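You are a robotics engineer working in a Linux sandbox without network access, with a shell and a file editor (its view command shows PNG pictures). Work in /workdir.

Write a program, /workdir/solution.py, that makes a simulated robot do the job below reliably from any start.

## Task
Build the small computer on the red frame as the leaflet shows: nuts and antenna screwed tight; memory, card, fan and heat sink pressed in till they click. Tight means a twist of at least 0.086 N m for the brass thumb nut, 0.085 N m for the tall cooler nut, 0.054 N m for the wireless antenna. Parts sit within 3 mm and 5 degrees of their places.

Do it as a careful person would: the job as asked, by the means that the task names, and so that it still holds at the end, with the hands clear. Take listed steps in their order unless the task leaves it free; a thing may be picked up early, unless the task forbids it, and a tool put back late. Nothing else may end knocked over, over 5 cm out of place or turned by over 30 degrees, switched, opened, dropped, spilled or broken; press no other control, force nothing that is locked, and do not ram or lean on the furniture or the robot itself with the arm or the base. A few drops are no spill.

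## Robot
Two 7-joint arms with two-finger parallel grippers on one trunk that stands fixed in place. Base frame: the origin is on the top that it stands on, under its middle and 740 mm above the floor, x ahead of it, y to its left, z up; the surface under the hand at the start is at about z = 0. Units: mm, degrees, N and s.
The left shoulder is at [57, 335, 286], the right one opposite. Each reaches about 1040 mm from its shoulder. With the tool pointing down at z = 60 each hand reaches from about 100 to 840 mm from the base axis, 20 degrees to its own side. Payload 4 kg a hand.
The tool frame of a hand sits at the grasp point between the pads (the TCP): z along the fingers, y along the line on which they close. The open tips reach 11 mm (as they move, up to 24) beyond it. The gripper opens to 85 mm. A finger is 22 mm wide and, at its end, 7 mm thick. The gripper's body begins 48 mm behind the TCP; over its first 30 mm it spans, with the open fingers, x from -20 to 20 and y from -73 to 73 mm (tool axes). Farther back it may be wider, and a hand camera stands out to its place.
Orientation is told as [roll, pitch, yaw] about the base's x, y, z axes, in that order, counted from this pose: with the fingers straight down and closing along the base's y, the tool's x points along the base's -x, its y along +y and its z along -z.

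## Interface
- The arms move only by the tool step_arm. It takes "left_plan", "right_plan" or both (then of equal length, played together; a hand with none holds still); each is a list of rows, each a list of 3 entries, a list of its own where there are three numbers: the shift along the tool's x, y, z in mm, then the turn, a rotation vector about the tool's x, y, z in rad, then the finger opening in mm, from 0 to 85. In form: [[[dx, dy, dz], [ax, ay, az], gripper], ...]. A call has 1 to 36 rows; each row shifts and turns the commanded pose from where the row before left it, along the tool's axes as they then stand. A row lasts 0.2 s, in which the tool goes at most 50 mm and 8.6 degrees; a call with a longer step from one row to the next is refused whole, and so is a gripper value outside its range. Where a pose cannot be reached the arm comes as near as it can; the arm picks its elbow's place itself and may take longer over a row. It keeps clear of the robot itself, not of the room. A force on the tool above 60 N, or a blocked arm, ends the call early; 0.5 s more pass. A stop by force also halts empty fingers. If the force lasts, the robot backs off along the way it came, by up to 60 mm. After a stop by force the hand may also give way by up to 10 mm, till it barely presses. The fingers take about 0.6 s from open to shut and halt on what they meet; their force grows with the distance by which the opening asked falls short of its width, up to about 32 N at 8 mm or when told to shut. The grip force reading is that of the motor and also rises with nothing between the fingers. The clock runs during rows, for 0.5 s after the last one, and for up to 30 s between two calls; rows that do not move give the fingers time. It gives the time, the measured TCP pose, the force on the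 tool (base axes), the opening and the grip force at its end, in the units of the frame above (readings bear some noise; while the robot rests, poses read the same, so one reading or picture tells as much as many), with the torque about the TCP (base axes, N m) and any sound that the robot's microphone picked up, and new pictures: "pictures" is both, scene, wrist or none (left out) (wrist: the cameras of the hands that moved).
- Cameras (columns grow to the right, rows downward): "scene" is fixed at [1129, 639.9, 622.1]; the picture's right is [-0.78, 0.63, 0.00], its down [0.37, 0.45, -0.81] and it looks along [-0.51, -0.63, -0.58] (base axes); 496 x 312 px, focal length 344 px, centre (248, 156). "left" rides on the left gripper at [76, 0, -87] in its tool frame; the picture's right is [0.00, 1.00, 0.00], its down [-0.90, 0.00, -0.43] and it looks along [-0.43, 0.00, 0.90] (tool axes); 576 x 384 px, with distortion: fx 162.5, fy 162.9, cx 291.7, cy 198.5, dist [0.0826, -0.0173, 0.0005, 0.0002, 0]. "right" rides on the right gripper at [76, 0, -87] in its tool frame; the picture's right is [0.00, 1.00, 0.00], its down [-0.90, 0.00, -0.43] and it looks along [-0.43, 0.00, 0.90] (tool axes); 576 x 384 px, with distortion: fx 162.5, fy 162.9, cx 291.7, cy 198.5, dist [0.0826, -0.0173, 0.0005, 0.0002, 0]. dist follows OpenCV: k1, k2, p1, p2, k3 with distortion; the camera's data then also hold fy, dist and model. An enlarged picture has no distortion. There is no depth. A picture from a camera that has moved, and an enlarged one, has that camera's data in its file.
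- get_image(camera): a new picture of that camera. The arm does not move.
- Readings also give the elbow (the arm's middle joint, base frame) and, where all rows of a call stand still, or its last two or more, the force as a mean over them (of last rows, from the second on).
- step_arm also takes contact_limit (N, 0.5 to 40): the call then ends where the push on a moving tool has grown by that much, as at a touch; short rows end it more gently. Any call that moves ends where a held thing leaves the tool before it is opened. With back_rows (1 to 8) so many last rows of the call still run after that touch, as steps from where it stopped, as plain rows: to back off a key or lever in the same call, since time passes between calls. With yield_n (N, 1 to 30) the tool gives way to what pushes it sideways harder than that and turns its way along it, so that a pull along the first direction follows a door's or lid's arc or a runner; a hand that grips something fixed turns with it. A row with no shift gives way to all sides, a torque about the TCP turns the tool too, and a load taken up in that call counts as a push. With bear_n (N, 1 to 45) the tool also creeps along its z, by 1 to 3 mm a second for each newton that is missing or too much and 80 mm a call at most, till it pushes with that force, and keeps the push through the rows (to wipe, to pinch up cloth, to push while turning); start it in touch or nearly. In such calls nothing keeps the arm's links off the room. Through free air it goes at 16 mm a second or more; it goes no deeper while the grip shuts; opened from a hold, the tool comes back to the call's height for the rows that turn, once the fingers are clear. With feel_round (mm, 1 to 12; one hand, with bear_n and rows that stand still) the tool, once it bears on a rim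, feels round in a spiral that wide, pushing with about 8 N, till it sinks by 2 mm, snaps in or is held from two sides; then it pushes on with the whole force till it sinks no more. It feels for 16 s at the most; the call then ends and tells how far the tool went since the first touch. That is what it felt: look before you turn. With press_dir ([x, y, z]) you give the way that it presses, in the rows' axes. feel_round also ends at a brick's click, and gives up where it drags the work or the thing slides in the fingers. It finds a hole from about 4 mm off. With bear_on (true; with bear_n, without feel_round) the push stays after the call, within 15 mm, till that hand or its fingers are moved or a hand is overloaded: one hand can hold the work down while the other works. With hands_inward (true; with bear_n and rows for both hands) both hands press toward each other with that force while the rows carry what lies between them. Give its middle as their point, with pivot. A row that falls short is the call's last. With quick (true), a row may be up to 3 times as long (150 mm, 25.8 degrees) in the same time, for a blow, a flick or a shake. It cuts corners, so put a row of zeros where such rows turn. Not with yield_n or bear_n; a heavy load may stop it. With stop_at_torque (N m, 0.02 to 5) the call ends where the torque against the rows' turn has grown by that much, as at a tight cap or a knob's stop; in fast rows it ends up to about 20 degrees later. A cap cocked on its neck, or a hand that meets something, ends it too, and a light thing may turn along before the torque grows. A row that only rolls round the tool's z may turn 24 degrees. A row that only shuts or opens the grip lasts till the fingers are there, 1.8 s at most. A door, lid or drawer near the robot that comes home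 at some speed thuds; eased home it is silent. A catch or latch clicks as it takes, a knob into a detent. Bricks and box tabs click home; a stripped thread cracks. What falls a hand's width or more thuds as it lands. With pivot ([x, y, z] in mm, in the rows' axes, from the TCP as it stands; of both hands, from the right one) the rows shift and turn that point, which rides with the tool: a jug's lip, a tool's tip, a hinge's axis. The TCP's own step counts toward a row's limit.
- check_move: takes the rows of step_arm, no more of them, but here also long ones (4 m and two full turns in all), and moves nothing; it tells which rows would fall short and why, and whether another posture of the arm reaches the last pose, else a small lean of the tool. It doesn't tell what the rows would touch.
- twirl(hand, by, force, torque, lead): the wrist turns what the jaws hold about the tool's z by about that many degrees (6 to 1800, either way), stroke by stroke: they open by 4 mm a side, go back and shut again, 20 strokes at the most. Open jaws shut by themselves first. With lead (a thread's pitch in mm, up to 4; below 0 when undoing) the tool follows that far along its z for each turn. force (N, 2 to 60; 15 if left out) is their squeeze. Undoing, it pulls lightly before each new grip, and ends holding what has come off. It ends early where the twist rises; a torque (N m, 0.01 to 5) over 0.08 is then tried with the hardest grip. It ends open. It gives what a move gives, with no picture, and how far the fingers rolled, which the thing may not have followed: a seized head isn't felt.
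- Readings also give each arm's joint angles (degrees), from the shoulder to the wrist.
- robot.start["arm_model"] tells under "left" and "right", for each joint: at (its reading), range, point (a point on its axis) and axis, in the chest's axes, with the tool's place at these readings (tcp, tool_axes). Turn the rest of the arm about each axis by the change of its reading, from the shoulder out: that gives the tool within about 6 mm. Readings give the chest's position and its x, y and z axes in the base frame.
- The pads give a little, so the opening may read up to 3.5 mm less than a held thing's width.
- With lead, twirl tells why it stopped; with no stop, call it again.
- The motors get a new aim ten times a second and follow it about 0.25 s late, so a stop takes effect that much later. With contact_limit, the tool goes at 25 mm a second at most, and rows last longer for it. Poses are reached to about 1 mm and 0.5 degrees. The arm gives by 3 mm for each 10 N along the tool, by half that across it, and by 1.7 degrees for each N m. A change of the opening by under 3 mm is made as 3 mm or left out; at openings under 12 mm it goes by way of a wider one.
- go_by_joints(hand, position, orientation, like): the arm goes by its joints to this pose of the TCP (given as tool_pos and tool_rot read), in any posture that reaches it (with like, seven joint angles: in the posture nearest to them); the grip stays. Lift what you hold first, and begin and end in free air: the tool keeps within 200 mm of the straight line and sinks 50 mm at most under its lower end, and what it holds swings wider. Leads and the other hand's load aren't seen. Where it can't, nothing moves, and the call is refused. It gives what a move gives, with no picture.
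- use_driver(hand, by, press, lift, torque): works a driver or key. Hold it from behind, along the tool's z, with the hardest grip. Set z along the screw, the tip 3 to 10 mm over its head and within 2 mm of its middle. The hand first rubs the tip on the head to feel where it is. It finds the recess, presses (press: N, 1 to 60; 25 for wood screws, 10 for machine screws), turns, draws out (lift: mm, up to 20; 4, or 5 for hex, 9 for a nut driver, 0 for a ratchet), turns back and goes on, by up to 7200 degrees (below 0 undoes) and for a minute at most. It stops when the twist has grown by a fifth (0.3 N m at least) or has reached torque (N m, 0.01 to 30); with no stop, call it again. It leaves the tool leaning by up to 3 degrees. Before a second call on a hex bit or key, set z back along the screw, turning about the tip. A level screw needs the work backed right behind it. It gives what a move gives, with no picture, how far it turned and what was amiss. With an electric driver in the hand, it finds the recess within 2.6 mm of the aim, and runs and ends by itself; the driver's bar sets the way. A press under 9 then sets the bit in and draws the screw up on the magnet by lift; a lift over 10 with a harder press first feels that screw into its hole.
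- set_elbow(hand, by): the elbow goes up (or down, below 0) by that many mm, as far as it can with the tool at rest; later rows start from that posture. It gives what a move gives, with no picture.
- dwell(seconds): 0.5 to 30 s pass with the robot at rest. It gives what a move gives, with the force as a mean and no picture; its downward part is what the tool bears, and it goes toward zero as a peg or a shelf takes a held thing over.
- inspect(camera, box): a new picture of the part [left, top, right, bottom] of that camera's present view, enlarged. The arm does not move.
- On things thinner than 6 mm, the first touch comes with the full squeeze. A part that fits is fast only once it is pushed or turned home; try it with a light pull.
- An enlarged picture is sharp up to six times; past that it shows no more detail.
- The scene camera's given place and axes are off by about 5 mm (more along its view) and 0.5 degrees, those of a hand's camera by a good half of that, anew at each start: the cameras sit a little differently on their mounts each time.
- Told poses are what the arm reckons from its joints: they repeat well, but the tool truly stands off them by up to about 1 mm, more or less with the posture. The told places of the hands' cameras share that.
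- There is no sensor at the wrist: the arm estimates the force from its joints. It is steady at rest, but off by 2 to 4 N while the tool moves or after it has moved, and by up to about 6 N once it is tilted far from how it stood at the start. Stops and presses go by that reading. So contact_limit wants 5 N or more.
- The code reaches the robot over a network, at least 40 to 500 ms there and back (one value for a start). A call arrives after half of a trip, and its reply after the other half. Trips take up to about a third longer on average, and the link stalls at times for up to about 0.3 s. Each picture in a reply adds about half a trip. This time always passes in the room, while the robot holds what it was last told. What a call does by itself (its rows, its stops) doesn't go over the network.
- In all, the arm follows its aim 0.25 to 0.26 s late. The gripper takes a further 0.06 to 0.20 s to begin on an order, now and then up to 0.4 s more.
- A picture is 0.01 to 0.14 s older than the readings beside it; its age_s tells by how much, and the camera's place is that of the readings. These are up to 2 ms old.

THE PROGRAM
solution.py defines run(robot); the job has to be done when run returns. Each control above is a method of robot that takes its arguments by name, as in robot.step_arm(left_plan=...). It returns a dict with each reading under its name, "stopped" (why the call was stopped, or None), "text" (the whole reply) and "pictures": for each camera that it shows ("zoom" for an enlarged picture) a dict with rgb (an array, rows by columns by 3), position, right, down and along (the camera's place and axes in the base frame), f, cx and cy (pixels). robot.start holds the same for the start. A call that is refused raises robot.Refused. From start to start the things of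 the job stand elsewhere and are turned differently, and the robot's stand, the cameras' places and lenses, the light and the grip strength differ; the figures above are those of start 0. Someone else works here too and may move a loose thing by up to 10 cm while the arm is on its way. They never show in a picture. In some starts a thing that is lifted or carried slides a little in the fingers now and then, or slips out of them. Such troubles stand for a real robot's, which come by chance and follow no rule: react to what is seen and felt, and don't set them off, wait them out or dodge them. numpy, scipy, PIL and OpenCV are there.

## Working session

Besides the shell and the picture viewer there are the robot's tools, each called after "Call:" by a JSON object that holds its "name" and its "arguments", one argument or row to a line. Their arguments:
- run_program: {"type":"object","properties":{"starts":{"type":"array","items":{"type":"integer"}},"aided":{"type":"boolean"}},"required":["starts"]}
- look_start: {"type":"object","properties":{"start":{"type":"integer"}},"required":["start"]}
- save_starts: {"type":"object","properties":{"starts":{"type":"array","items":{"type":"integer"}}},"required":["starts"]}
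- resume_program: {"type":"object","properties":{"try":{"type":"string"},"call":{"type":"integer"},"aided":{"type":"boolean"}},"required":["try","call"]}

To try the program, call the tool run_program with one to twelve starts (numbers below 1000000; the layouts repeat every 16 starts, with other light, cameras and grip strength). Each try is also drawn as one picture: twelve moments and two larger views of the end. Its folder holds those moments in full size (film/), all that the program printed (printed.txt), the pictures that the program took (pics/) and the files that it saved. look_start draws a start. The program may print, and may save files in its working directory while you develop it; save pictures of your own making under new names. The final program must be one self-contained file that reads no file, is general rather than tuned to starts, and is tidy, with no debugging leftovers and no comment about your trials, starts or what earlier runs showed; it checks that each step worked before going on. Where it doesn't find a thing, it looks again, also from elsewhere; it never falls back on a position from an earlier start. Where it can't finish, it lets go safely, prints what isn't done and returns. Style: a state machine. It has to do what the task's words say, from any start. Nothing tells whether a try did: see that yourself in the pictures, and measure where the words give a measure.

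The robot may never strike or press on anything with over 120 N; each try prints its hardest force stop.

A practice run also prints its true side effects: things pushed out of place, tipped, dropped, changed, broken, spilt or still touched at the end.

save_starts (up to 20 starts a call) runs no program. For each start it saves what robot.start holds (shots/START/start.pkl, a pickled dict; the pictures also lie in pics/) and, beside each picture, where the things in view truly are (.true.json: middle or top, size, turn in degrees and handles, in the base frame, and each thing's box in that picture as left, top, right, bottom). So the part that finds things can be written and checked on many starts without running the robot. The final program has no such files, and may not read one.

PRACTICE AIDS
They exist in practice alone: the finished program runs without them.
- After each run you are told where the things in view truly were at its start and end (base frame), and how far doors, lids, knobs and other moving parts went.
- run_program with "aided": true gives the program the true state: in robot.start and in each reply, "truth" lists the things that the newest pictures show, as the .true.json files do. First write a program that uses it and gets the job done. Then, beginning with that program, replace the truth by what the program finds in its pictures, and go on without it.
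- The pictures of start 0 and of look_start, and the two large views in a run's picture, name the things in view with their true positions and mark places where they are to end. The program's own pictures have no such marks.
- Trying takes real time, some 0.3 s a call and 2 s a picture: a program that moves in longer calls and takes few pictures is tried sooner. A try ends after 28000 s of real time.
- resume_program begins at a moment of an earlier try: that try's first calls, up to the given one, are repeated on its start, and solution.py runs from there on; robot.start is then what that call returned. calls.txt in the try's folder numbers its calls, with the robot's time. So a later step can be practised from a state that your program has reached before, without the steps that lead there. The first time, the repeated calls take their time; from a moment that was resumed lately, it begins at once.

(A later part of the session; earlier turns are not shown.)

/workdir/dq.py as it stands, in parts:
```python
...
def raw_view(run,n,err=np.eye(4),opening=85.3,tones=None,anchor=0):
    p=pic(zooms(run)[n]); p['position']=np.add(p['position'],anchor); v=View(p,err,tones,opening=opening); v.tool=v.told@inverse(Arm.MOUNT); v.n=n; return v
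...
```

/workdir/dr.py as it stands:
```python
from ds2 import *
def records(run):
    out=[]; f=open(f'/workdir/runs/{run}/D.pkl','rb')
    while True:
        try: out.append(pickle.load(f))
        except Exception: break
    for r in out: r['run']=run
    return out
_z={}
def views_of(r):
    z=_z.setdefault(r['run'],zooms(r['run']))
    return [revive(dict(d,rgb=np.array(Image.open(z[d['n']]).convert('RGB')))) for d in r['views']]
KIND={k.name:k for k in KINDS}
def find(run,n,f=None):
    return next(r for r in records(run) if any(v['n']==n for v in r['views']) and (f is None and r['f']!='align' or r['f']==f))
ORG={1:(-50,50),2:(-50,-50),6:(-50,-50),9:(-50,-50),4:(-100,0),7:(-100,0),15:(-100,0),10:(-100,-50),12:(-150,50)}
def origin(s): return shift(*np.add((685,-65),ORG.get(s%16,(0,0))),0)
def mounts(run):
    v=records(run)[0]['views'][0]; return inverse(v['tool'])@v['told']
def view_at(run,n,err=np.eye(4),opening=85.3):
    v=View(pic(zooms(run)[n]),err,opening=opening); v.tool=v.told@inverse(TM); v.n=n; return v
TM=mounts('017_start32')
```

Call:
{"name": "run_program", "arguments": {
  "starts": [119,121,126,127,128,129,130,131,132,134,138,140]
}}

```text
start 119: the program ran to its end; ended at 1638 s after 531 calls; force stops 0; side effects: none; picture: runs/025_start119/film.png
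truly, at the start (base frame, mm): small power supply middle [650.0, 300.0, 26.0], turned 90.0 degrees; mini motherboard middle [625.0, -295.0, 46.0], turned 90.0 degrees; processor chip middle [680.0, 370.0, 19.0], turned 90.0 degrees; copper cooler block middle [465.0, -380.0, 19.0], turned 90.0 degrees; storage drive middle [440.0, 200.0, 56.0], turned 90.0 degrees; storage drive middle [440.0, 305.0, 56.0], turned 90.0 degrees; brass thumb nut middle [370.0, 385.0, 8.0], turned -85.0 degrees; brass thumb nut middle [587.0, 358.0, 14.0], turned -48.0 degrees; tall cooler nut middle [435.0, 45.0, 25.0], turned 90.0 degrees; tall cooler nut middle [435.0, 105.0, 25.0], turned 90.0 degrees; memory module middle [635.0, 180.0, 25.0], turned 90.0 degrees; memory module middle [635.0, 225.0, 25.0], turned 90.0 degrees; cooler fan middle [365.0, -261.0, 8.0], turned -100.0 degrees; chipset heat sink middle [503.0, -281.0, 15.0], turned 66.0 degrees; slim graphics card middle [435.0, -75.0, 38.0], turned 90.0 degrees; wireless antenna middle [495.0, 375.0, 35.0], turned 90.0 degrees
truly, at the end (base frame, mm): small power supply middle [591.0, 300.0, 26.0], turned 90.0 degrees; mini motherboard middle [585.0, -64.0, 44.0], turned 90.0 degrees; processor chip middle [559.0, -69.0, 32.0], turned 90.0 degrees; copper cooler block middle [561.0, -69.0, 48.0], turned 90.0 degrees; storage drive middle [440.0, 200.0, 56.0], turned 90.0 degrees; storage drive middle [440.0, 305.0, 56.0], turned 90.0 degrees; brass thumb nut middle [660.0, 11.0, 34.0], turned 106.0 degrees; brass thumb nut middle [510.0, -140.0, 34.0], turned -48.0 degrees; tall cooler nut middle [600.0, -69.0, 56.0], turned -116.0 degrees; tall cooler nut middle [520.0, -69.0, 57.0], turned -28.0 degrees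; memory module middle [513.0, 151.0, 10.0], turned 89.0 degrees; memory module middle [635.0, 225.0, 25.0], turned 90.0 degrees; cooler fan middle [561.0, -69.0, 64.0], turned -90.0 degrees; chipset heat sink middle [621.0, -104.0, 35.0], turned 90.0 degrees; slim graphics card middle [435.0, -75.0, 38.0], turned 90.0 degrees; wireless antenna middle [495.0, 375.0, 35.0], turned 90.0 degrees
brass thumb nut, line_up: it slipped out of the fingers
memory module, line_up: it slipped out of the fingers
memory module, locate: it is gone from where it was
memory module, pick: there is no way to take hold of it
memory module, pick: it is not where it was
memory module, pick: there is no way to take hold of it
memory module, pick: there is no way to take hold of it
memory module, pick: there is no way to take hold of it
memory module, pick: there is no way to take hold of it
memory module, pick: there is no way to take hold of it
memory module, pick: there is no way to take hold of it
memory module, pick: there is no way to take hold of it
memory module, pick: there is no way to take hold of it
memory module, pick: there is no way to take hold of it
memory module, pick: there is no way to take hold of it
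memory module, pick: there is no way to take hold of it
memory module, pick: there is no way to take hold of it
Not done: memory module, memory module, antenna, graphics card, drive, drive, power supply.

start 121: the program ran to its end; ended at 1831 s after 598 calls; force stops 0; side effects: none; picture: runs/025_start121/film.png
truly, at the start (base frame, mm): small power supply middle [700.0, 250.0, 26.0], turned 90.0 degrees; mini motherboard middle [675.0, -345.0, 46.0], turned 90.0 degrees; processor chip middle [730.0, 320.0, 19.0], turned 90.0 degrees; copper cooler block middle [515.0, -430.0, 19.0], turned 90.0 degrees; storage drive middle [490.0, 150.0, 56.0], turned 90.0 degrees; storage drive middle [490.0, 255.0, 56.0], turned 90.0 degrees; brass thumb nut middle [671.0, 326.0, 14.0], turned -175.0 degrees; brass thumb nut middle [600.0, 373.0, 8.0], turned 27.0 degrees; tall cooler nut middle [485.0, -5.0, 25.0], turned 90.0 degrees; tall cooler nut middle [485.0, 55.0, 25.0], turned 90.0 degrees; memory module middle [685.0, 130.0, 25.0], turned 90.0 degrees; memory module middle [685.0, 175.0, 25.0], turned 90.0 degrees; cooler fan middle [407.0, -321.0, 8.0], turned 117.0 degrees; chipset heat sink middle [498.0, -225.0, 15.0], turned 155.0 degrees; slim graphics card middle [485.0, -125.0, 38.0], turned 90.0 degrees; wireless antenna middle [545.0, 325.0, 35.0], turned 90.0 degrees
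truly, at the end (base frame, mm): small power supply middle [593.0, 32.0, 34.0], turned 90.0 degrees; mini motherboard middle [635.0, -115.0, 44.0], turned 90.0 degrees; processor chip middle [609.0, -120.0, 32.0], turned 90.0 degrees; copper cooler block middle [611.0, -121.0, 48.0], turned 90.0 degrees; storage drive middle [718.0, 32.0, 64.0], turned 90.0 degrees; storage drive middle [678.0, 33.0, 64.0], turned 90.0 degrees; brass thumb nut middle [560.0, -190.0, 34.0], turned -12.0 degrees; brass thumb nut middle [710.0, -40.0, 34.0], turned 62.0 degrees; tall cooler nut middle [650.0, -120.0, 56.0], turned 113.0 degrees; tall cooler nut middle [570.0, -120.0, 57.0], turned -63.0 degrees; memory module middle [622.0, -70.0, 45.0], turned 90.0 degrees; memory module middle [622.0, -45.0, 45.0], turned 90.0 degrees; cooler fan middle [611.0, -121.0, 64.0], turned 91.0 degrees; chipset heat sink middle [671.0, -155.0, 35.0], turned 90.0 degrees; slim graphics card middle [702.0, -125.0, 58.0], turned 90.0 degrees; wireless antenna middle [605.0, -189.0, 85.0], turned -29.0 degrees
memory module, pick: it slipped out of the fingers
The computer is built.

start 126: the program ran to its end; ended at 1775 s after 639 calls; force stops 0; side effects: none; picture: runs/025_start126/film.png
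truly, at the start (base frame, mm): small power supply middle [694.0, 394.0, 26.0], turned 164.0 degrees; mini motherboard middle [725.0, -295.0, 46.0], turned 90.0 degrees; processor chip middle [780.0, 370.0, 19.0], turned 90.0 degrees; copper cooler block middle [565.0, -380.0, 19.0], turned 90.0 degrees; storage drive middle [540.0, 200.0, 56.0], turned 90.0 degrees; storage drive middle [540.0, 305.0, 56.0], turned 90.0 degrees; brass thumb nut middle [687.0, 303.0, 14.0], turned -140.0 degrees; brass thumb nut middle [480.0, 396.0, 8.0], turned -116.0 degrees; tall cooler nut middle [535.0, 45.0, 25.0], turned 90.0 degrees; tall cooler nut middle [535.0, 105.0, 25.0], turned 90.0 degrees; memory module middle [735.0, 180.0, 25.0], turned 90.0 degrees; memory module middle [735.0, 225.0, 25.0], turned 90.0 degrees; cooler fan middle [513.0, -301.0, 14.0], turned 179.0 degrees; chipset heat sink middle [602.0, -190.0, 15.0], turned -110.0 degrees; slim graphics card middle [531.0, -237.0, 14.0], turned 159.0 degrees; wireless antenna middle [595.0, 375.0, 35.0], turned 90.0 degrees
truly, at the end (base frame, mm): small power supply middle [631.0, 78.0, 34.0], turned 83.0 degrees; mini motherboard middle [656.0, -74.0, 44.0], turned 83.0 degrees; processor chip middle [630.0, -76.0, 32.0], turned 83.0 degrees; copper cooler block middle [631.0, -76.0, 48.0], turned 82.0 degrees; storage drive middle [754.0, 64.0, 64.0], turned 83.0 degrees; storage drive middle [714.0, 68.0, 64.0], turned 83.0 degrees; brass thumb nut middle [572.0, -139.0, 34.0], turned 27.0 degrees; brass thumb nut middle [738.0, -8.0, 34.0], turned -107.0 degrees; tall cooler nut middle [670.0, -81.0, 56.0], turned -120.0 degrees; tall cooler nut middle [590.0, -71.0, 57.0], turned -56.0 degrees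; memory module middle [648.0, -27.0, 45.0], turned 83.0 degrees; memory module middle [651.0, -3.0, 45.0], turned 83.0 degrees; cooler fan middle [631.0, -76.0, 64.0], turned 83.0 degrees; chipset heat sink middle [687.0, -118.0, 35.0], turned -97.0 degrees; slim graphics card middle [721.0, -92.0, 58.0], turned 83.0 degrees; wireless antenna middle [617.0, -144.0, 85.0], turned -45.0 degrees
processor, verify: it sits 2.0 mm aside, 1.7 mm high and 4 degrees off
graphics card, seat: it does not go in
graphics card, recover: the right arm did not arrive (stopped in row 3 (right hand): the arm was blocked; the commanded pose is now the measured one)
graphics card, recover: the right arm did not arrive (stopped in row 4 (right hand): the arm was blocked; the commanded pose is now the measured one)
graphics card, recover: the right arm did not arrive (stopped in row 4 (right hand): the arm was blocked; the commanded pose is now the measured one)
graphics card, recover: the right arm did not arrive (stopped in row 4 (right hand): the arm was blocked; the commanded pose is now the measured one)
graphics card, recover: the right arm did not arrive (stopped in row 3 (right hand): the arm was blocked; the commanded pose is now the measured one)
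graphics card, recover: the right arm did not arrive (stopped in row 4 (right hand): the arm was blocked; the commanded pose is now the measured one)
graphics card, recover: the right arm did not arrive (stopped in row 4 (right hand): the arm was blocked; the commanded pose is now the measured one)
graphics card, recover: the right arm did not arrive (stopped in row 3 (right hand): the arm was blocked; the commanded pose is now the measured one)
graphics card, recover: the right arm did not arrive (stopped in row 3 (right hand): the arm was blocked; the commanded pose is now the measured one)
graphics card, recover: it slipped out of the fingers
graphics card, locate: it is gone from where it was
The computer is built.

start 127: the program ran to its end; ended at 1907 s after 664 calls; force stops 0; side effects: none; picture: runs/025_start127/film.png
truly, at the start (base frame, mm): small power supply middle [650.0, 300.0, 26.0], turned 90.0 degrees; mini motherboard middle [625.0, -295.0, 46.0], turned 90.0 degrees; processor chip middle [680.0, 370.0, 19.0], turned 90.0 degrees; copper cooler block middle [465.0, -380.0, 19.0], turned 90.0 degrees; storage drive middle [440.0, 200.0, 56.0], turned 90.0 degrees; storage drive middle [440.0, 305.0, 56.0], turned 90.0 degrees; brass thumb nut middle [420.0, 422.0, 7.0], turned 180.0 degrees; brass thumb nut middle [597.0, 428.0, 8.0], turned 122.0 degrees; tall cooler nut middle [435.0, 45.0, 25.0], turned 90.0 degrees; tall cooler nut middle [435.0, 105.0, 25.0], turned 90.0 degrees; memory module middle [635.0, 180.0, 25.0], turned 90.0 degrees; memory module middle [635.0, 225.0, 25.0], turned 90.0 degrees; cooler fan middle [399.0, -246.0, 13.0], turned -117.0 degrees; chipset heat sink middle [516.0, -217.0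, 15.0], turned 102.0 degrees; slim graphics card middle [382.0, -106.0, 12.0], turned -91.0 degrees; wireless antenna middle [495.0, 375.0, 35.0], turned 90.0 degrees
truly, at the end (base frame, mm): small power supply middle [543.0, 83.0, 34.0], turned 90.0 degrees; mini motherboard middle [585.0, -64.0, 44.0], turned 90.0 degrees; processor chip middle [560.0, -69.0, 32.0], turned 90.0 degrees; copper cooler block middle [561.0, -70.0, 48.0], turned 90.0 degrees; storage drive middle [668.0, 83.0, 64.0], turned 90.0 degrees; storage drive middle [628.0, 83.0, 64.0], turned 89.0 degrees; brass thumb nut middle [510.0, -139.0, 34.0], turned 22.0 degrees; brass thumb nut middle [660.0, 10.0, 34.0], turned 27.0 degrees; tall cooler nut middle [600.0, -69.0, 56.0], turned -73.0 degrees; tall cooler nut middle [520.0, -70.0, 57.0], turned -101.0 degrees; memory module middle [572.0, -18.0, 45.0], turned 90.0 degrees; memory module middle [572.0, 6.0, 45.0], turned 90.0 degrees; cooler fan middle [561.0, -70.0, 64.0], turned -90.0 degrees; chipset heat sink middle [622.0, -104.0, 35.0], turned 90.0 degrees; slim graphics card middle [652.0, -74.0, 58.0], turned 90.0 degrees; wireless antenna middle [556.0, -139.0, 85.0], turned -148.0 degrees
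processor, line_up: it has twisted in the fingers
processor, recover: it slipped out of the fingers
processor, line_up: it slipped out of the fingers
processor, pick: it slipped out of the fingers
graphics card, pick: it is not where it was
graphics card, locate: it is gone from where it was
The computer is built.

start 128: the program ran to its end; ended at 1703 s after 563 calls; force stops 0; side effects: none; picture: runs/025_start128/film.png
truly, at the start (base frame, mm): small power supply middle [750.0, 300.0, 26.0], turned 90.0 degrees; mini motherboard middle [725.0, -295.0, 46.0], turned 90.0 degrees; processor chip middle [780.0, 370.0, 19.0], turned 90.0 degrees; copper cooler block middle [565.0, -380.0, 19.0], turned 90.0 degrees; storage drive middle [540.0, 200.0, 56.0], turned 90.0 degrees; storage drive middle [540.0, 305.0, 56.0], turned 90.0 degrees; brass thumb nut middle [476.0, 220.0, 8.0], turned 112.0 degrees; brass thumb nut middle [694.0, 355.0, 14.0], turned 140.0 degrees; tall cooler nut middle [535.0, 45.0, 25.0], turned 90.0 degrees; tall cooler nut middle [535.0, 105.0, 25.0], turned 90.0 degrees; memory module middle [735.0, 180.0, 25.0], turned 90.0 degrees; memory module middle [735.0, 225.0, 25.0], turned 90.0 degrees; cooler fan middle [522.0, -300.0, 14.0], turned 119.0 degrees; chipset heat sink middle [533.0, -203.0, 15.0], turned 71.0 degrees; slim graphics card middle [535.0, -75.0, 38.0], turned 90.0 degrees; wireless antenna middle [595.0, 375.0, 35.0], turned 90.0 degrees
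truly, at the end (base frame, mm): small power supply middle [642.0, 82.0, 34.0], turned 90.0 degrees; mini motherboard middle [685.0, -66.0, 44.0], turned 90.0 degrees; processor chip middle [659.0, -70.0, 32.0], turned 90.0 degrees; copper cooler block middle [661.0, -71.0, 48.0], turned 90.0 degrees; storage drive middle [767.0, 82.0, 64.0], turned 89.0 degrees; storage drive middle [727.0, 82.0, 64.0], turned 89.0 degrees; brass thumb nut middle [609.0, -140.0, 34.0], turned -15.0 degrees; brass thumb nut middle [760.0, 9.0, 34.0], turned 133.0 degrees; tall cooler nut middle [700.0, -71.0, 56.0], turned -113.0 degrees; tall cooler nut middle [620.0, -71.0, 57.0], turned 9.0 degrees; memory module middle [672.0, -20.0, 45.0], turned 89.0 degrees; memory module middle [672.0, 4.0, 45.0], turned 89.0 degrees; cooler fan middle [661.0, -71.0, 64.0], turned -179.0 degrees; chipset heat sink middle [720.0, -106.0, 35.0], turned 90.0 degrees; slim graphics card middle [751.0, -77.0, 58.0], turned 89.0 degrees; wireless antenna middle [654.0, -140.0, 85.0], turned 109.0 degrees
The computer is built.

start 129: the program ran to its end; ended at 1815 s after 598 calls; force stops 0; side effects: none; picture: runs/025_start129/film.png
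truly, at the start (base frame, mm): small power supply middle [629.0, 435.0, 26.0], turned -105.0 degrees; mini motherboard middle [675.0, -245.0, 46.0], turned 90.0 degrees; processor chip middle [730.0, 420.0, 19.0], turned 90.0 degrees; copper cooler block middle [515.0, -330.0, 19.0], turned 90.0 degrees; storage drive middle [490.0, 250.0, 56.0], turned 90.0 degrees; storage drive middle [490.0, 355.0, 56.0], turned 90.0 degrees; brass thumb nut middle [468.0, 423.0, 14.0], turned 142.0 degrees; brass thumb nut middle [404.0, 321.0, 8.0], turned 119.0 degrees; tall cooler nut middle [485.0, 95.0, 25.0], turned 90.0 degrees; tall cooler nut middle [485.0, 155.0, 25.0], turned 90.0 degrees; memory module middle [685.0, 230.0, 25.0], turned 90.0 degrees; memory module middle [685.0, 275.0, 25.0], turned 90.0 degrees; cooler fan middle [549.0, -207.0, 14.0], turned -70.0 degrees; chipset heat sink middle [426.0, 5.0, 9.0], turned -90.0 degrees; slim graphics card middle [485.0, -25.0, 38.0], turned 90.0 degrees; wireless antenna middle [545.0, 425.0, 35.0], turned 90.0 degrees
truly, at the end (base frame, mm): small power supply middle [594.0, 132.0, 34.0], turned -90.0 degrees; mini motherboard middle [636.0, -16.0, 44.0], turned 90.0 degrees; processor chip middle [610.0, -21.0, 32.0], turned 90.0 degrees; copper cooler block middle [610.0, -21.0, 48.0], turned 90.0 degrees; storage drive middle [718.0, 131.0, 64.0], turned 90.0 degrees; storage drive middle [678.0, 131.0, 64.0], turned 90.0 degrees; brass thumb nut middle [711.0, 59.0, 34.0], turned 153.0 degrees; brass thumb nut middle [561.0, -91.0, 34.0], turned -92.0 degrees; tall cooler nut middle [651.0, -21.0, 56.0], turned -151.0 degrees; tall cooler nut middle [571.0, -21.0, 57.0], turned 159.0 degrees;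 memory module middle [623.0, 30.0, 45.0], turned 90.0 degrees; memory module middle [623.0, 54.0, 45.0], turned 90.0 degrees; cooler fan middle [611.0, -21.0, 64.0], turned -89.0 degrees; chipset heat sink middle [672.0, -56.0, 35.0], turned 90.0 degrees; slim graphics card middle [703.0, -26.0, 58.0], turned 90.0 degrees; wireless antenna middle [606.0, -90.0, 85.0], turned 102.0 degrees
The computer is built.

start 130: the program ran to its end; ended at 1847 s after 617 calls; force stops 0; side effects: none; picture: runs/025_start130/film.png
truly, at the start (base frame, mm): small power supply middle [700.0, 250.0, 26.0], turned 90.0 degrees; mini motherboard middle [675.0, -345.0, 46.0], turned 90.0 degrees; processor chip middle [730.0, 320.0, 19.0], turned 90.0 degrees; copper cooler block middle [515.0, -430.0, 19.0], turned 90.0 degrees; storage drive middle [490.0, 150.0, 56.0], turned 90.0 degrees; storage drive middle [490.0, 255.0, 56.0], turned 90.0 degrees; brass thumb nut middle [442.0, 258.0, 7.0], turned -94.0 degrees; brass thumb nut middle [516.0, 289.0, 14.0], turned 91.0 degrees; tall cooler nut middle [485.0, -5.0, 25.0], turned 90.0 degrees; tall cooler nut middle [485.0, 55.0, 25.0], turned 90.0 degrees; memory module middle [685.0, 130.0, 25.0], turned 90.0 degrees; memory module middle [685.0, 175.0, 25.0], turned 90.0 degrees; cooler fan middle [449.0, -343.0, 12.0], turned -89.0 degrees; chipset heat sink middle [509.0, -118.0, 15.0], turned 172.0 degrees; slim graphics card middle [469.0, -210.0, 14.0], turned 3.0 degrees; wireless antenna middle [545.0, 325.0, 35.0], turned 90.0 degrees
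truly, at the end (base frame, mm): small power supply middle [593.0, 34.0, 34.0], turned 90.0 degrees; mini motherboard middle [636.0, -115.0, 44.0], turned 90.0 degrees; processor chip middle [610.0, -120.0, 32.0], turned 90.0 degrees; copper cooler block middle [612.0, -121.0, 48.0], turned 90.0 degrees; storage drive middle [718.0, 33.0, 64.0], turned 90.0 degrees; storage drive middle [678.0, 34.0, 64.0], turned 90.0 degrees; brass thumb nut middle [560.0, -190.0, 34.0], turned 95.0 degrees; tall cooler nut middle [651.0, -120.0, 56.0], turned -136.0 degrees; tall cooler nut middle [571.0, -120.0, 57.0], turned 114.0 degrees; memory module middle [623.0, -69.0, 45.0], turned 89.0 degrees; memory module middle [623.0, -45.0, 45.0], turned 90.0 degrees; cooler fan middle [612.0, -121.0, 64.0], turned -90.0 degrees; chipset heat sink middle [671.0, -155.0, 35.0], turned -90.0 degrees; slim graphics card middle [702.0, -126.0, 58.0], turned 90.0 degrees; wireless antenna middle [605.0, -189.0, 85.0], turned 110.0 degrees; black video plug middle [389.0, -550.0, 6.0], turned 0.0 degrees
brass thumb nut, pick: it is not where it was
brass thumb nut, locate: it is gone from where it was
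The computer is built.

start 131: the program ran to its end; ended at 1767 s after 606 calls; force stops 0; side effects: none; picture: runs/025_start131/film.png
truly, at the start (base frame, mm): small power supply middle [677.0, 392.0, 26.0], turned 19.0 degrees; mini motherboard middle [725.0, -295.0, 46.0], turned 90.0 degrees; processor chip middle [780.0, 370.0, 19.0], turned 90.0 degrees; copper cooler block middle [565.0, -380.0, 19.0], turned 90.0 degrees; storage drive middle [540.0, 200.0, 56.0], turned 90.0 degrees; storage drive middle [540.0, 305.0, 56.0], turned 90.0 degrees; brass thumb nut middle [816.0, 266.0, 14.0], turned -167.0 degrees; brass thumb nut middle [545.0, 403.0, 14.0], turned -20.0 degrees; tall cooler nut middle [535.0, 45.0, 25.0], turned 90.0 degrees; tall cooler nut middle [535.0, 105.0, 25.0], turned 90.0 degrees; memory module middle [735.0, 180.0, 25.0], turned 90.0 degrees; memory module middle [735.0, 225.0, 25.0], turned 90.0 degrees; cooler fan middle [602.0, -300.0, 14.0], turned -88.0 degrees; chipset heat sink middle [500.0, -315.0, 13.0], turned -5.0 degrees; slim graphics card middle [479.0, -219.0, 8.0], turned -89.0 degrees; wireless antenna middle [595.0, 375.0, 35.0], turned 90.0 degrees
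truly, at the end (base frame, mm): small power supply middle [643.0, 82.0, 34.0], turned 89.0 degrees; mini motherboard middle [683.0, -67.0, 44.0], turned 89.0 degrees; processor chip middle [658.0, -71.0, 32.0], turned 89.0 degrees; copper cooler block middle [659.0, -71.0, 48.0], turned 89.0 degrees; storage drive middle [767.0, 80.0, 64.0], turned 89.0 degrees; storage drive middle [727.0, 80.0, 64.0], turned 89.0 degrees; brass thumb nut middle [606.0, -140.0, 34.0], turned 164.0 degrees; brass thumb nut middle [759.0, 7.0, 34.0], turned -8.0 degrees; tall cooler nut middle [698.0, -72.0, 56.0], turned -113.0 degrees; tall cooler nut middle [618.0, -71.0, 57.0], turned -108.0 degrees; memory module middle [671.0, -21.0, 45.0], turned 89.0 degrees; memory module middle [671.0, 4.0, 45.0], turned 89.0 degrees; cooler fan middle [659.0, -71.0, 64.0], turned -91.0 degrees; chipset heat sink middle [718.0, -107.0, 35.0], turned 89.0 degrees; slim graphics card middle [750.0, -78.0, 58.0], turned 89.0 degrees; wireless antenna middle [652.0, -140.0, 85.0], turned -36.0 degrees
motherboard, seat: it does not go in
The computer is built.

start 132: the program ran to its end; ended at 1716 s after 598 calls; force stops 0; side effects: none; picture: runs/025_start132/film.png
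truly, at the start (base frame, mm): small power supply middle [650.0, 300.0, 26.0], turned 90.0 degrees; mini motherboard middle [625.0, -295.0, 46.0], turned 90.0 degrees; processor chip middle [680.0, 370.0, 19.0], turned 90.0 degrees; copper cooler block middle [465.0, -380.0, 19.0], turned 90.0 degrees; storage drive middle [440.0, 200.0, 56.0], turned 90.0 degrees; storage drive middle [440.0, 305.0, 56.0], turned 90.0 degrees; brass thumb nut middle [574.0, 320.0, 14.0], turned 84.0 degrees; brass thumb nut middle [715.0, 129.0, 14.0], turned 87.0 degrees; tall cooler nut middle [435.0, 45.0, 25.0], turned 90.0 degrees; tall cooler nut middle [435.0, 105.0, 25.0], turned 90.0 degrees; memory module middle [635.0, 180.0, 25.0], turned 90.0 degrees; memory module middle [635.0, 225.0, 25.0], turned 90.0 degrees; cooler fan middle [419.0, -279.0, 14.0], turned 58.0 degrees; chipset heat sink middle [578.0, -188.0, 15.0], turned 142.0 degrees; slim graphics card middle [357.0, -145.0, 8.0], turned -83.0 degrees; wireless antenna middle [495.0, 375.0, 35.0], turned 90.0 degrees
truly, at the end (base frame, mm): small power supply middle [544.0, 83.0, 34.0], turned 90.0 degrees; mini motherboard middle [585.0, -66.0, 44.0], turned 90.0 degrees; processor chip middle [560.0, -70.0, 32.0], turned 90.0 degrees; copper cooler block middle [560.0, -71.0, 48.0], turned 90.0 degrees; storage drive middle [668.0, 82.0, 64.0], turned 89.0 degrees; storage drive middle [628.0, 82.0, 64.0], turned 90.0 degrees; brass thumb nut middle [660.0, 10.0, 34.0], turned 61.0 degrees; brass thumb nut middle [510.0, -140.0, 34.0], turned 142.0 degrees; tall cooler nut middle [600.0, -71.0, 56.0], turned 157.0 degrees; tall cooler nut middle [520.0, -70.0, 57.0], turned -57.0 degrees; memory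 module middle [572.0, -20.0, 45.0], turned 90.0 degrees; memory module middle [573.0, 5.0, 45.0], turned 90.0 degrees; cooler fan middle [561.0, -71.0, 64.0], turned 0.0 degrees; chipset heat sink middle [621.0, -106.0, 35.0], turned -91.0 degrees; slim graphics card middle [652.0, -76.0, 58.0], turned 90.0 degrees; wireless antenna middle [555.0, -139.0, 85.0], turned 81.0 degrees
The computer is built.

start 134: the program ran to its end; ended at 1606 s after 585 calls; force stops 0; side effects: none; picture: runs/025_start134/film.png
truly, at the start (base frame, mm): small power supply middle [700.0, 250.0, 26.0], turned 90.0 degrees; mini motherboard middle [675.0, -345.0, 46.0], turned 90.0 degrees; processor chip middle [730.0, 320.0, 19.0], turned 90.0 degrees; copper cooler block middle [515.0, -430.0, 19.0], turned 90.0 degrees; storage drive middle [490.0, 150.0, 56.0], turned 90.0 degrees; storage drive middle [490.0, 255.0, 56.0], turned 90.0 degrees; brass thumb nut middle [442.0, 239.0, 7.0], turned 80.0 degrees; brass thumb nut middle [566.0, 371.0, 7.0], turned 177.0 degrees; tall cooler nut middle [485.0, -5.0, 25.0], turned 90.0 degrees; tall cooler nut middle [485.0, 55.0, 25.0], turned 90.0 degrees; memory module middle [685.0, 130.0, 25.0], turned 90.0 degrees; memory module middle [685.0, 175.0, 25.0], turned 90.0 degrees; cooler fan middle [400.0, -378.0, 8.0], turned -78.0 degrees; chipset heat sink middle [419.0, -160.0, 9.0], turned -177.0 degrees; slim graphics card middle [462.0, -260.0, 14.0], turned 83.0 degrees; wireless antenna middle [545.0, 325.0, 35.0], turned 90.0 degrees
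truly, at the end (base frame, mm): small power supply middle [594.0, 34.0, 34.0], turned 90.0 degrees; mini motherboard middle [636.0, -115.0, 44.0], turned 90.0 degrees; processor chip middle [610.0, -119.0, 32.0], turned 90.0 degrees; copper cooler block middle [612.0, -121.0, 48.0], turned 90.0 degrees; storage drive middle [718.0, 33.0, 64.0], turned 90.0 degrees; storage drive middle [677.0, 33.0, 64.0], turned 90.0 degrees; brass thumb nut middle [560.0, -190.0, 34.0], turned -145.0 degrees; brass thumb nut middle [710.0, -40.0, 34.0], turned -46.0 degrees; tall cooler nut middle [651.0, -120.0, 56.0], turned 116.0 degrees; tall cooler nut middle [571.0, -120.0, 57.0], turned -172.0 degrees; memory module middle [623.0, -69.0, 45.0], turned 90.0 degrees; memory module middle [623.0, -45.0, 45.0], turned 90.0 degrees; cooler fan middle [612.0, -121.0, 64.0], turned -89.0 degrees; chipset heat sink middle [672.0, -155.0, 35.0], turned -90.0 degrees; slim graphics card middle [702.0, -125.0, 58.0], turned 90.0 degrees; wireless antenna middle [606.0, -189.0, 85.0], turned -52.0 degrees
The computer is built.

start 138: the program ran to its end; ended at 1778 s after 605 calls; force stops 0; side effects: none; picture: runs/025_start138/film.png
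truly, at the start (base frame, mm): small power supply middle [684.0, 229.0, 26.0], turned -79.0 degrees; mini motherboard middle [625.0, -345.0, 46.0], turned 90.0 degrees; processor chip middle [680.0, 320.0, 19.0], turned 90.0 degrees; copper cooler block middle [465.0, -430.0, 19.0], turned 90.0 degrees; storage drive middle [440.0, 150.0, 56.0], turned 90.0 degrees; storage drive middle [440.0, 255.0, 56.0], turned 90.0 degrees; brass thumb nut middle [372.0, 134.0, 8.0], turned -124.0 degrees; brass thumb nut middle [724.0, 63.0, 14.0], turned 130.0 degrees; tall cooler nut middle [435.0, -5.0, 25.0], turned 90.0 degrees; tall cooler nut middle [435.0, 55.0, 25.0], turned 90.0 degrees; memory module middle [635.0, 130.0, 25.0], turned 90.0 degrees; memory module middle [635.0, 175.0, 25.0], turned 90.0 degrees; cooler fan middle [435.0, -275.0, 14.0], turned -77.0 degrees; chipset heat sink middle [366.0, -339.0, 9.0], turned 17.0 degrees; slim graphics card middle [435.0, -125.0, 38.0], turned 90.0 degrees; wireless antenna middle [495.0, 325.0, 35.0], turned 90.0 degrees
truly, at the end (base frame, mm): small power supply middle [543.0, 33.0, 34.0], turned -90.0 degrees; mini motherboard middle [586.0, -116.0, 44.0], turned 90.0 degrees; processor chip middle [560.0, -120.0, 32.0], turned 90.0 degrees; copper cooler block middle [561.0, -121.0, 48.0], turned 89.0 degrees; storage drive middle [668.0, 32.0, 64.0], turned 90.0 degrees; storage drive middle [627.0, 33.0, 64.0], turned 90.0 degrees; brass thumb nut middle [660.0, -40.0, 34.0], turned 145.0 degrees; brass thumb nut middle [510.0, -190.0, 34.0], turned -7.0 degrees; tall cooler nut middle [601.0, -121.0, 56.0], turned 146.0 degrees; tall cooler nut middle [521.0, -120.0, 57.0], turned -157.0 degrees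; memory module middle [573.0, -69.0, 45.0], turned 90.0 degrees; memory module middle [573.0, -45.0, 45.0], turned 89.0 degrees; cooler fan middle [562.0, -121.0, 64.0], turned -1.0 degrees; chipset heat sink middle [622.0, -156.0, 35.0], turned 89.0 degrees; slim graphics card middle [652.0, -126.0, 58.0], turned 90.0 degrees; wireless antenna middle [556.0, -190.0, 85.0], turned -50.0 degrees
antenna, line_up: it slipped out of the fingers
antenna, locate: it is gone from where it was
The computer is built.

start 140: the program ran to its end; ended at 1735 s after 600 calls; force stops 0; side effects: none; picture: runs/025_start140/film.png
truly, at the start (base frame, mm): small power supply middle [600.0, 350.0, 26.0], turned 90.0 degrees; mini motherboard middle [575.0, -245.0, 46.0], turned 90.0 degrees; processor chip middle [630.0, 420.0, 19.0], turned 90.0 degrees; copper cooler block middle [415.0, -330.0, 19.0], turned 90.0 degrees; storage drive middle [390.0, 250.0, 56.0], turned 90.0 degrees; storage drive middle [390.0, 355.0, 56.0], turned 90.0 degrees; brass thumb nut middle [448.0, 479.0, 8.0], turned -174.0 degrees; brass thumb nut middle [375.0, 426.0, 14.0], turned 112.0 degrees; tall cooler nut middle [385.0, 95.0, 25.0], turned 90.0 degrees; tall cooler nut middle [385.0, 155.0, 25.0], turned 90.0 degrees; memory module middle [585.0, 230.0, 25.0], turned 90.0 degrees; memory module middle [585.0, 275.0, 25.0], turned 90.0 degrees; cooler fan middle [448.0, -258.0, 14.0], turned -108.0 degrees; chipset heat sink middle [303.0, -271.0, 9.0], turned -83.0 degrees; slim graphics card middle [342.0, -114.0, 13.0], turned -81.0 degrees; wireless antenna middle [445.0, 425.0, 35.0], turned 90.0 degrees
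truly, at the end (base frame, mm): small power supply middle [493.0, 134.0, 34.0], turned 90.0 degrees; mini motherboard middle [535.0, -15.0, 44.0], turned 90.0 degrees; processor chip middle [509.0, -19.0, 32.0], turned 90.0 degrees; copper cooler block middle [511.0, -20.0, 48.0], turned 89.0 degrees; storage drive middle [617.0, 134.0, 64.0], turned 90.0 degrees; storage drive middle [577.0, 134.0, 64.0], turned -90.0 degrees; brass thumb nut middle [610.0, 61.0, 34.0], turned -59.0 degrees; brass thumb nut middle [460.0, -89.0, 34.0], turned 121.0 degrees; tall cooler nut middle [550.0, -20.0, 56.0], turned 159.0 degrees; tall cooler nut middle [470.0, -20.0, 57.0], turned 83.0 degrees; memory module middle [522.0, 31.0, 45.0], turned 90.0 degrees; memory module middle [522.0, 55.0, 45.0], turned 90.0 degrees; cooler fan middle [511.0, -20.0, 64.0], turned -90.0 degrees; chipset heat sink middle [571.0, -55.0, 35.0], turned -90.0 degrees; slim graphics card middle [602.0, -25.0, 58.0], turned 90.0 degrees; wireless antenna middle [505.0, -89.0, 85.0], turned -50.0 degrees
brass thumb nut, pick: it is not where it was
brass thumb nut, locate: it is gone from where it was
The computer is built.
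```

```bash
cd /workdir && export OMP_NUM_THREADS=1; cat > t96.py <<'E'
from dq import *
run=sys.argv[1]; a,b=map(float,sys.argv[2:4]); n=-1; out=[]
for c in (l.split() for l in open(f'runs/{run}/calls.txt')):
    n+=c[3]=='inspect'
    if a<=float(c[1])<=b:
        if c[3]=='inspect':
            v=raw_view(run,n); out.append(f'\n pic{n} #{c[0]} t{c[1]} {np.round(v.tool[:3,3])} z{np.round(v.tool[:3,2],2)} y{np.round(v.tool[:3,1],1)} |')
        else: out.append(c[1])
print(*out)
E
python3 t96.py 025_start126 1330 1620; python3 t96.py 025_start119 1120 1640
```

```text
1330.0 
 pic136 #455 t1330.1 [591. 385. 130.] z[-0.01 -0.   -1.  ] y[-1.  -0.2  0. ] | 1334.0 
 pic137 #457 t1334.2 [537. 317. 192.] z[-0.  0. -1.] y[-1.  -0.1  0. ] | 1337.6 
 pic138 #459 t1337.8 [527. 307. 192.] z[ 0. -0. -1.] y[-0.1 -1.   0. ] | 1347.3 
 pic139 #461 t1347.5 [594. 374.  98.] z[ 0.05  0.17 -0.98] y[ 0.9 -0.3 -0. ] | 1351.4 1353.1 
 pic140 #464 t1353.3 [594. 373.  43.] z[ 0.01  0.18 -0.98] y[ 1.  -0.1 -0. ] | 1354.9 1356.3 1362.3 
 pic141 #468 t1362.5 [ 651. -137.  131.] z[ 0.12 -0.13 -0.98] y[-0.7 -0.7  0. ] | 1365.2 
 pic142 #470 t1365.3 [ 652. -137.  106.] z[ 0.12 -0.13 -0.98] y[-0.7 -0.7  0. ] | 1367.3 1369.5 1370.5 1372.5 1374.1 1375.4 1380.0 1383.2 
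 pic143 #479 t1383.4 [ 645. -144.  184.] z[ 0.01  0.   -1.  ] y[ 0.3 -0.9 -0. ] | 1386.8 
 pic144 #481 t1387.0 [ 650. -133.  184.] z[ 0. -0. -1.] y[-0.9 -0.5 -0. ] | 1395.5 
 pic145 #483 t1395.7 [ 654. -141.  150.] z[-0.  0. -1.] y[ 0.9  0.5 -0. ] | 1399.8 1410.8 1422.8 1427.5 1428.4 1459.4 1460.3 1471.6 1473.3 1475.7 
 pic146 #494 t1475.9 [ 527. -228.  115.] z[-0.01 -0.   -1.  ] y[-0.9 -0.4  0. ] | 1479.3 
 pic147 #496 t1479.5 [ 521. -240.  116.] z[ 0. -0. -1.] y[ 0.2 -1.   0. ] | 1485.2 1493.3 1494.2 
 pic148 #500 t1494.3 [ 492. -220.   59.] z[ 0.39 -0.16 -0.91] y[ 0.4  0.9 -0. ] | 1496.8 1498.2 
 pic149 #503 t1498.4 [ 493. -222.   31.] z[ 0.39 -0.15 -0.91] y[ 0.4  0.9 -0. ] | 1500.0 1502.0 1509.5 
 pic150 #507 t1509.8 [533.  26. 218.] z[-0.   -0.74 -0.67] y[ 0.2 -0.7  0.7] | 1513.4 1514.9 
 pic151 #510 t1515.1 [507. -59. 248.] z[ 0.    0.75 -0.67] y[ 0.4 -0.6 -0.7] | 1518.2 1519.7 
 pic152 #513 t1519.9 [507. -27. 223.] z[ 0.    0.74 -0.67] y[ 0.4 -0.6 -0.7] | 1521.5 1522.9 1525.9 
 pic153 #517 t1526.0 [507. -27. 223.] z[ 0.    0.75 -0.67] y[ 0.4 -0.6 -0.7] | 1527.6 1531.9 
 pic154 #520 t1532.1 [752. -84. 125.] z[ 0.01  0.26 -0.97] y[ 1. -0.  0.] | 1534.8 
 pic155 #522 t1534.9 [752. -85. 101.] z[ 0.    0.26 -0.97] y[ 1. -0.  0.] | 1536.9 1538.4 1540.4 1546.1 1548.0 1550.0 1552.2 1554.2 1556.0 1558.0 1560.0 1562.0 1563.8 1565.6 1567.1 1569.2 1570.5 
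 pic156 #540 t1570.6 [655. -17. 229.] z[ 0.02  0.01 -1.  ] y[0.9 0.5 0. ] | 1573.5 
 pic157 #542 t1573.6 [688. -96. 224.] z[-0.  0. -1.] y[ 1.   0.2 -0. ] | 1577.1 
 pic158 #544 t1577.3 [677. -89. 225.] z[-0.  0. -1.] y[ 0.4 -0.9 -0. ] | 1580.3 
 pic159 #546 t1580.5 [677. -89. 284.] z[ 0.03  0.01 -1.  ] y[ 0.4 -0.9  0. ] | 1583.9 
 pic160 #548 t1584.1 [688. -95. 285.] z[ 0.05  0.02 -1.  ] y[1.  0.2 0.1] | 1589.2 
 pic161 #550 t1589.4 [ 672. -162.  169.] z[ 0.  0. -1.] y[ 0.8 -0.5 -0. ] | 1592.9 
 pic162 #552 t1593.0 [ 669. -149.  168.] z[-0.  0. -1.] y[-0.4 -0.9 -0. ] | 1595.9 
 pic163 #554 t1596.0 [719. -88. 172.] z[ 0.01  0.01 -1.  ] y[-0.3 -0.9 -0. ] | 1599.5 
 pic164 #556 t1599.6 [ 724. -100.  172.] z[ 0.02  0.   -1.  ] y[ 0.9 -0.5  0. ] | 1602.2 
 pic165 #558 t1602.4 [ 716. -101.  185.] z[ 0.01  0.   -1.  ] y[ 0.9 -0.5  0. ] | 1605.8 
 pic166 #560 t1606.0 [729. -99. 185.] z[ 0.05  0.02 -1.  ] y[0.6 0.8 0. ] | 1612.9 1615.5 
 pic167 #563 t1615.7 [528. 204. 191.] z[ 0. -0. -1.] y[-0.3 -1.   0. ] | 1619.1 
 pic168 #565 t1619.3 [539. 211. 191.] z[-0.  0. -1.] y[-1.   0.1  0. ] |
1123.1 1127.1 
 pic116 #353 t1127.4 [519. -69. 111.] z[-0.  0. -1.] y[ 0.9 -0.5 -0. ] | 1130.3 1141.5 1154.0 1166.0 1178.2 1190.6 1202.5 1214.5 1218.8 1219.9 1235.7 1236.7 1248.1 1249.5 1253.8 1256.6 
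 pic117 #370 t1257.0 [ 357. -264.   87.] z[ 0.    0.01 -1.  ] y[ 0.2 -1.  -0. ] | 1261.1 
 pic118 #372 t1261.4 [ 367. -271.   88.] z[-0.  0. -1.] y[ 1.   0.1 -0. ] | 1267.9 
 pic119 #374 t1268.3 [ 368. -261.   49.] z[-0.09  0.02 -1.  ] y[-0.2 -1.  -0. ] | 1270.8 1272.7 
 pic120 #377 t1273.0 [ 369. -261.   28.] z[-0.09  0.02 -1.  ] y[-0.2 -1.  -0. ] | 1274.9 1276.7 1280.9 
 pic121 #381 t1281.2 [564. -69. 119.] z[-0.09 -0.   -1.  ] y[ 0. -1.  0.] | 1284.3 
 pic122 #383 t1284.6 [563. -69.  95.] z[-0.09 -0.   -1.  ] y[ 0. -1.  0.] | 1286.9 1289.3 1291.3 1298.3 1301.1 1302.3 1304.5 1305.7 1307.1 1310.9 1314.1 
 pic123 #395 t1314.4 [625. 180. 135.] z[ 0.01 -0.   -1.  ] y[-0.3 -1.  -0. ] | 1318.0 
 pic124 #397 t1318.4 [635. 188. 135.] z[ 0. -0. -1.] y[-1.   0.1 -0. ] | 1325.0 
 pic125 #399 t1325.3 [635. 180.  76.] z[-0. -0. -1.] y[-0. -1.  0.] | 1327.9 1329.5 
 pic126 #402 t1329.8 [634. 179.  54.] z[-0. -0. -1.] y[-0. -1.  0.] | 1331.6 1333.2 1335.0 1340.3 
 pic127 #407 t1340.6 [554. -14. 228.] z[ 0.    0.01 -1.  ] y[-0.8  0.6  0. ] | 1344.0 
 pic128 #409 t1344.3 [635. 189. 146.] z[-0.  0. -1.] y[-1.   0.1  0. ] | 1348.0 
 pic129 #411 t1348.3 [625. 181. 146.] z[-0. -0. -1.] y[-0.3 -1.   0. ] | 1351.1 
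 pic130 #413 t1351.5 [625. 182. 206.] z[-0. -0. -1.] y[-0.3 -1.   0. ] | 1355.1 
 pic131 #415 t1355.4 [636. 190. 206.] z[ 0.  0. -1.] y[-1.   0.1 -0. ] | 1358.1 
 pic132 #417 t1358.5 [635. 175. 139.] z[ 0.  0. -1.] y[-1.   0.1 -0. ] | 1362.3 
 pic133 #419 t1362.6 [624. 166. 139.] z[-0. -0. -1.] y[-0.3 -1.   0. ] | 1365.4 
 pic134 #421 t1365.8 [624. 166. 125.] z[-0. -0. -1.] y[-0.3 -1.   0. ] | 1369.4 
 pic135 #423 t1369.7 [635. 172. 126.] z[ 0.  0. -1.] y[-1.   0.1 -0. ] | 1380.2 1382.2 1384.5 1385.6 1387.7 
 pic136 #429 t1388.1 [612. 145. 111.] z[ 0.  0. -1.] y[ 0.4 -0.9  0. ] | 1391.8 
 pic137 #431 t1392.1 [616. 158. 111.] z[ 0.01  0.   -1.  ] y[-0.8 -0.5 -0. ] | 1397.8 1399.2 
 pic138 #434 t1399.6 [682. 131.  75.] z[-0.05  0.51 -0.86] y[ 0.  -0.9 -0.5] | 1402.7 
 pic139 #436 t1403.0 [625. 159. 124.] z[-0.  0. -1.] y[ 0.4 -0.9 -0. ] | 1406.6 
 pic140 #438 t1406.9 [628. 172. 125.] z[-0.01  0.   -1.  ] y[-0.8 -0.6  0. ] | 1415.5 1417.3 1420.1 1421.1 1423.1 
 pic141 #444 t1423.4 [587. 149. 104.] z[-0.  0. -1.] y[ 0.4 -0.9 -0. ] | 1427.0 
 pic142 #446 t1427.4 [591. 162. 104.] z[ 0.  0. -1.] y[-0.8 -0.5 -0. ] | 1436.5 1438.8 1442.2 1443.6 1445.3 
 pic143 #452 t1445.7 [674. 164. 120.] z[-0. -0. -1.] y[-0.3 -1.   0. ] | 1449.3 
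 pic144 #454 t1449.8 [685. 172. 121.] z[-0.    0.01 -1.  ] y[-1.   0.1  0. ] | 1455.6 1458.0 1460.2 1461.7 1463.4 
 pic145 #460 t1463.7 [669. 159. 120.] z[ 0. -0. -1.] y[-1.   0.1 -0. ] | 1467.3 
 pic146 #462 t1467.6 [659. 151. 120.] z[ 0.  0. -1.] y[-0.3 -1.  -0. ] | 1472.4 1474.3 1476.7 1477.9 1479.6 
 pic147 #468 t1479.9 [680. 151. 110.] z[-0.  0. -1.] y[-0.3 -1.  -0. ] | 1483.6 
 pic148 #470 t1483.9 [692. 158. 109.] z[ 0.  0. -1.] y[-1.   0.1 -0. ] | 1486.9 
 pic149 #472 t1487.2 [634. 234. 136.] z[-0. -0. -1.] y[-1.  0.  0.] | 1490.9 
 pic150 #474 t1491.2 [625. 227. 136.] z[-0. -0. -1.] y[-0.2 -1.   0. ] | 1496.5 1498.5 1500.7 1502.2 1504.3 
 pic151 #480 t1504.6 [664. 153. 111.] z[-0.  0. -1.] y[-0.3 -1.   0. ] | 1508.3 
 pic152 #482 t1508.7 [674. 159. 110.] z[ 0.  0. -1.] y[-1.   0.1 -0. ] | 1515.4 1517.2 1519.8 1521.1 1523.0 
 pic153 #488 t1523.2 [630. 152. 112.] z[ 0.  0. -1.] y[-0.3 -1.  -0. ] | 1526.9 
 pic154 #490 t1527.2 [641. 158. 111.] z[ 0.  0. -1.] y[-1.   0.1 -0. ] | 1533.5 1535.5 1539.5 1541.1 1542.8 
 pic155 #496 t1543.1 [571. 175. 117.] z[ 0.  0. -1.] y[-1.   0.1 -0. ] | 1546.7 
 pic156 #498 t1547.1 [560. 167. 116.] z[-0.  0. -1.] y[-0.3 -1.   0. ] | 1552.3 1554.3 1560.1 1561.4 1563.1 
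 pic157 #504 t1563.4 [670. 157. 115.] z[ 0.  0. -1.] y[-0.3 -1.  -0. ] | 1567.2 
 pic158 #506 t1567.5 [682. 164. 115.] z[-0.  0. -1.] y[-1.   0.1  0. ] | 1576.3 1578.3 1580.5 1581.9 1584.0 
 pic159 #512 t1584.3 [661. 149. 111.] z[-0.  0. -1.] y[ 0.9 -0.4 -0. ] | 1587.9 
 pic160 #514 t1588.2 [655. 160. 110.] z[-0.01  0.   -1.  ] y[-0.3 -1.   0. ] | 1594.0 1595.8 1603.3 1605.3 1607.7 
 pic161 #520 t1608.0 [507. 146. 103.] z[ 0. -0. -1.] y[ 0.3 -0.9  0. ] | 1612.1 
 pic162 #522 t1612.4 [518. 140. 103.] z[ 0. -0. -1.] y[1.  0.1 0. ] | 1620.2 1622.2 1624.1 1625.3 1627.5 
 pic163 #528 t1627.8 [504. 147. 116.] z[ 0.  0. -1.] y[ 0.3 -0.9  0. ] | 1631.9 
 pic164 #530 t1632.2 [514. 140. 115.] z[-0.  0. -1.] y[ 1.   0.1 -0. ] | 1637.6
```

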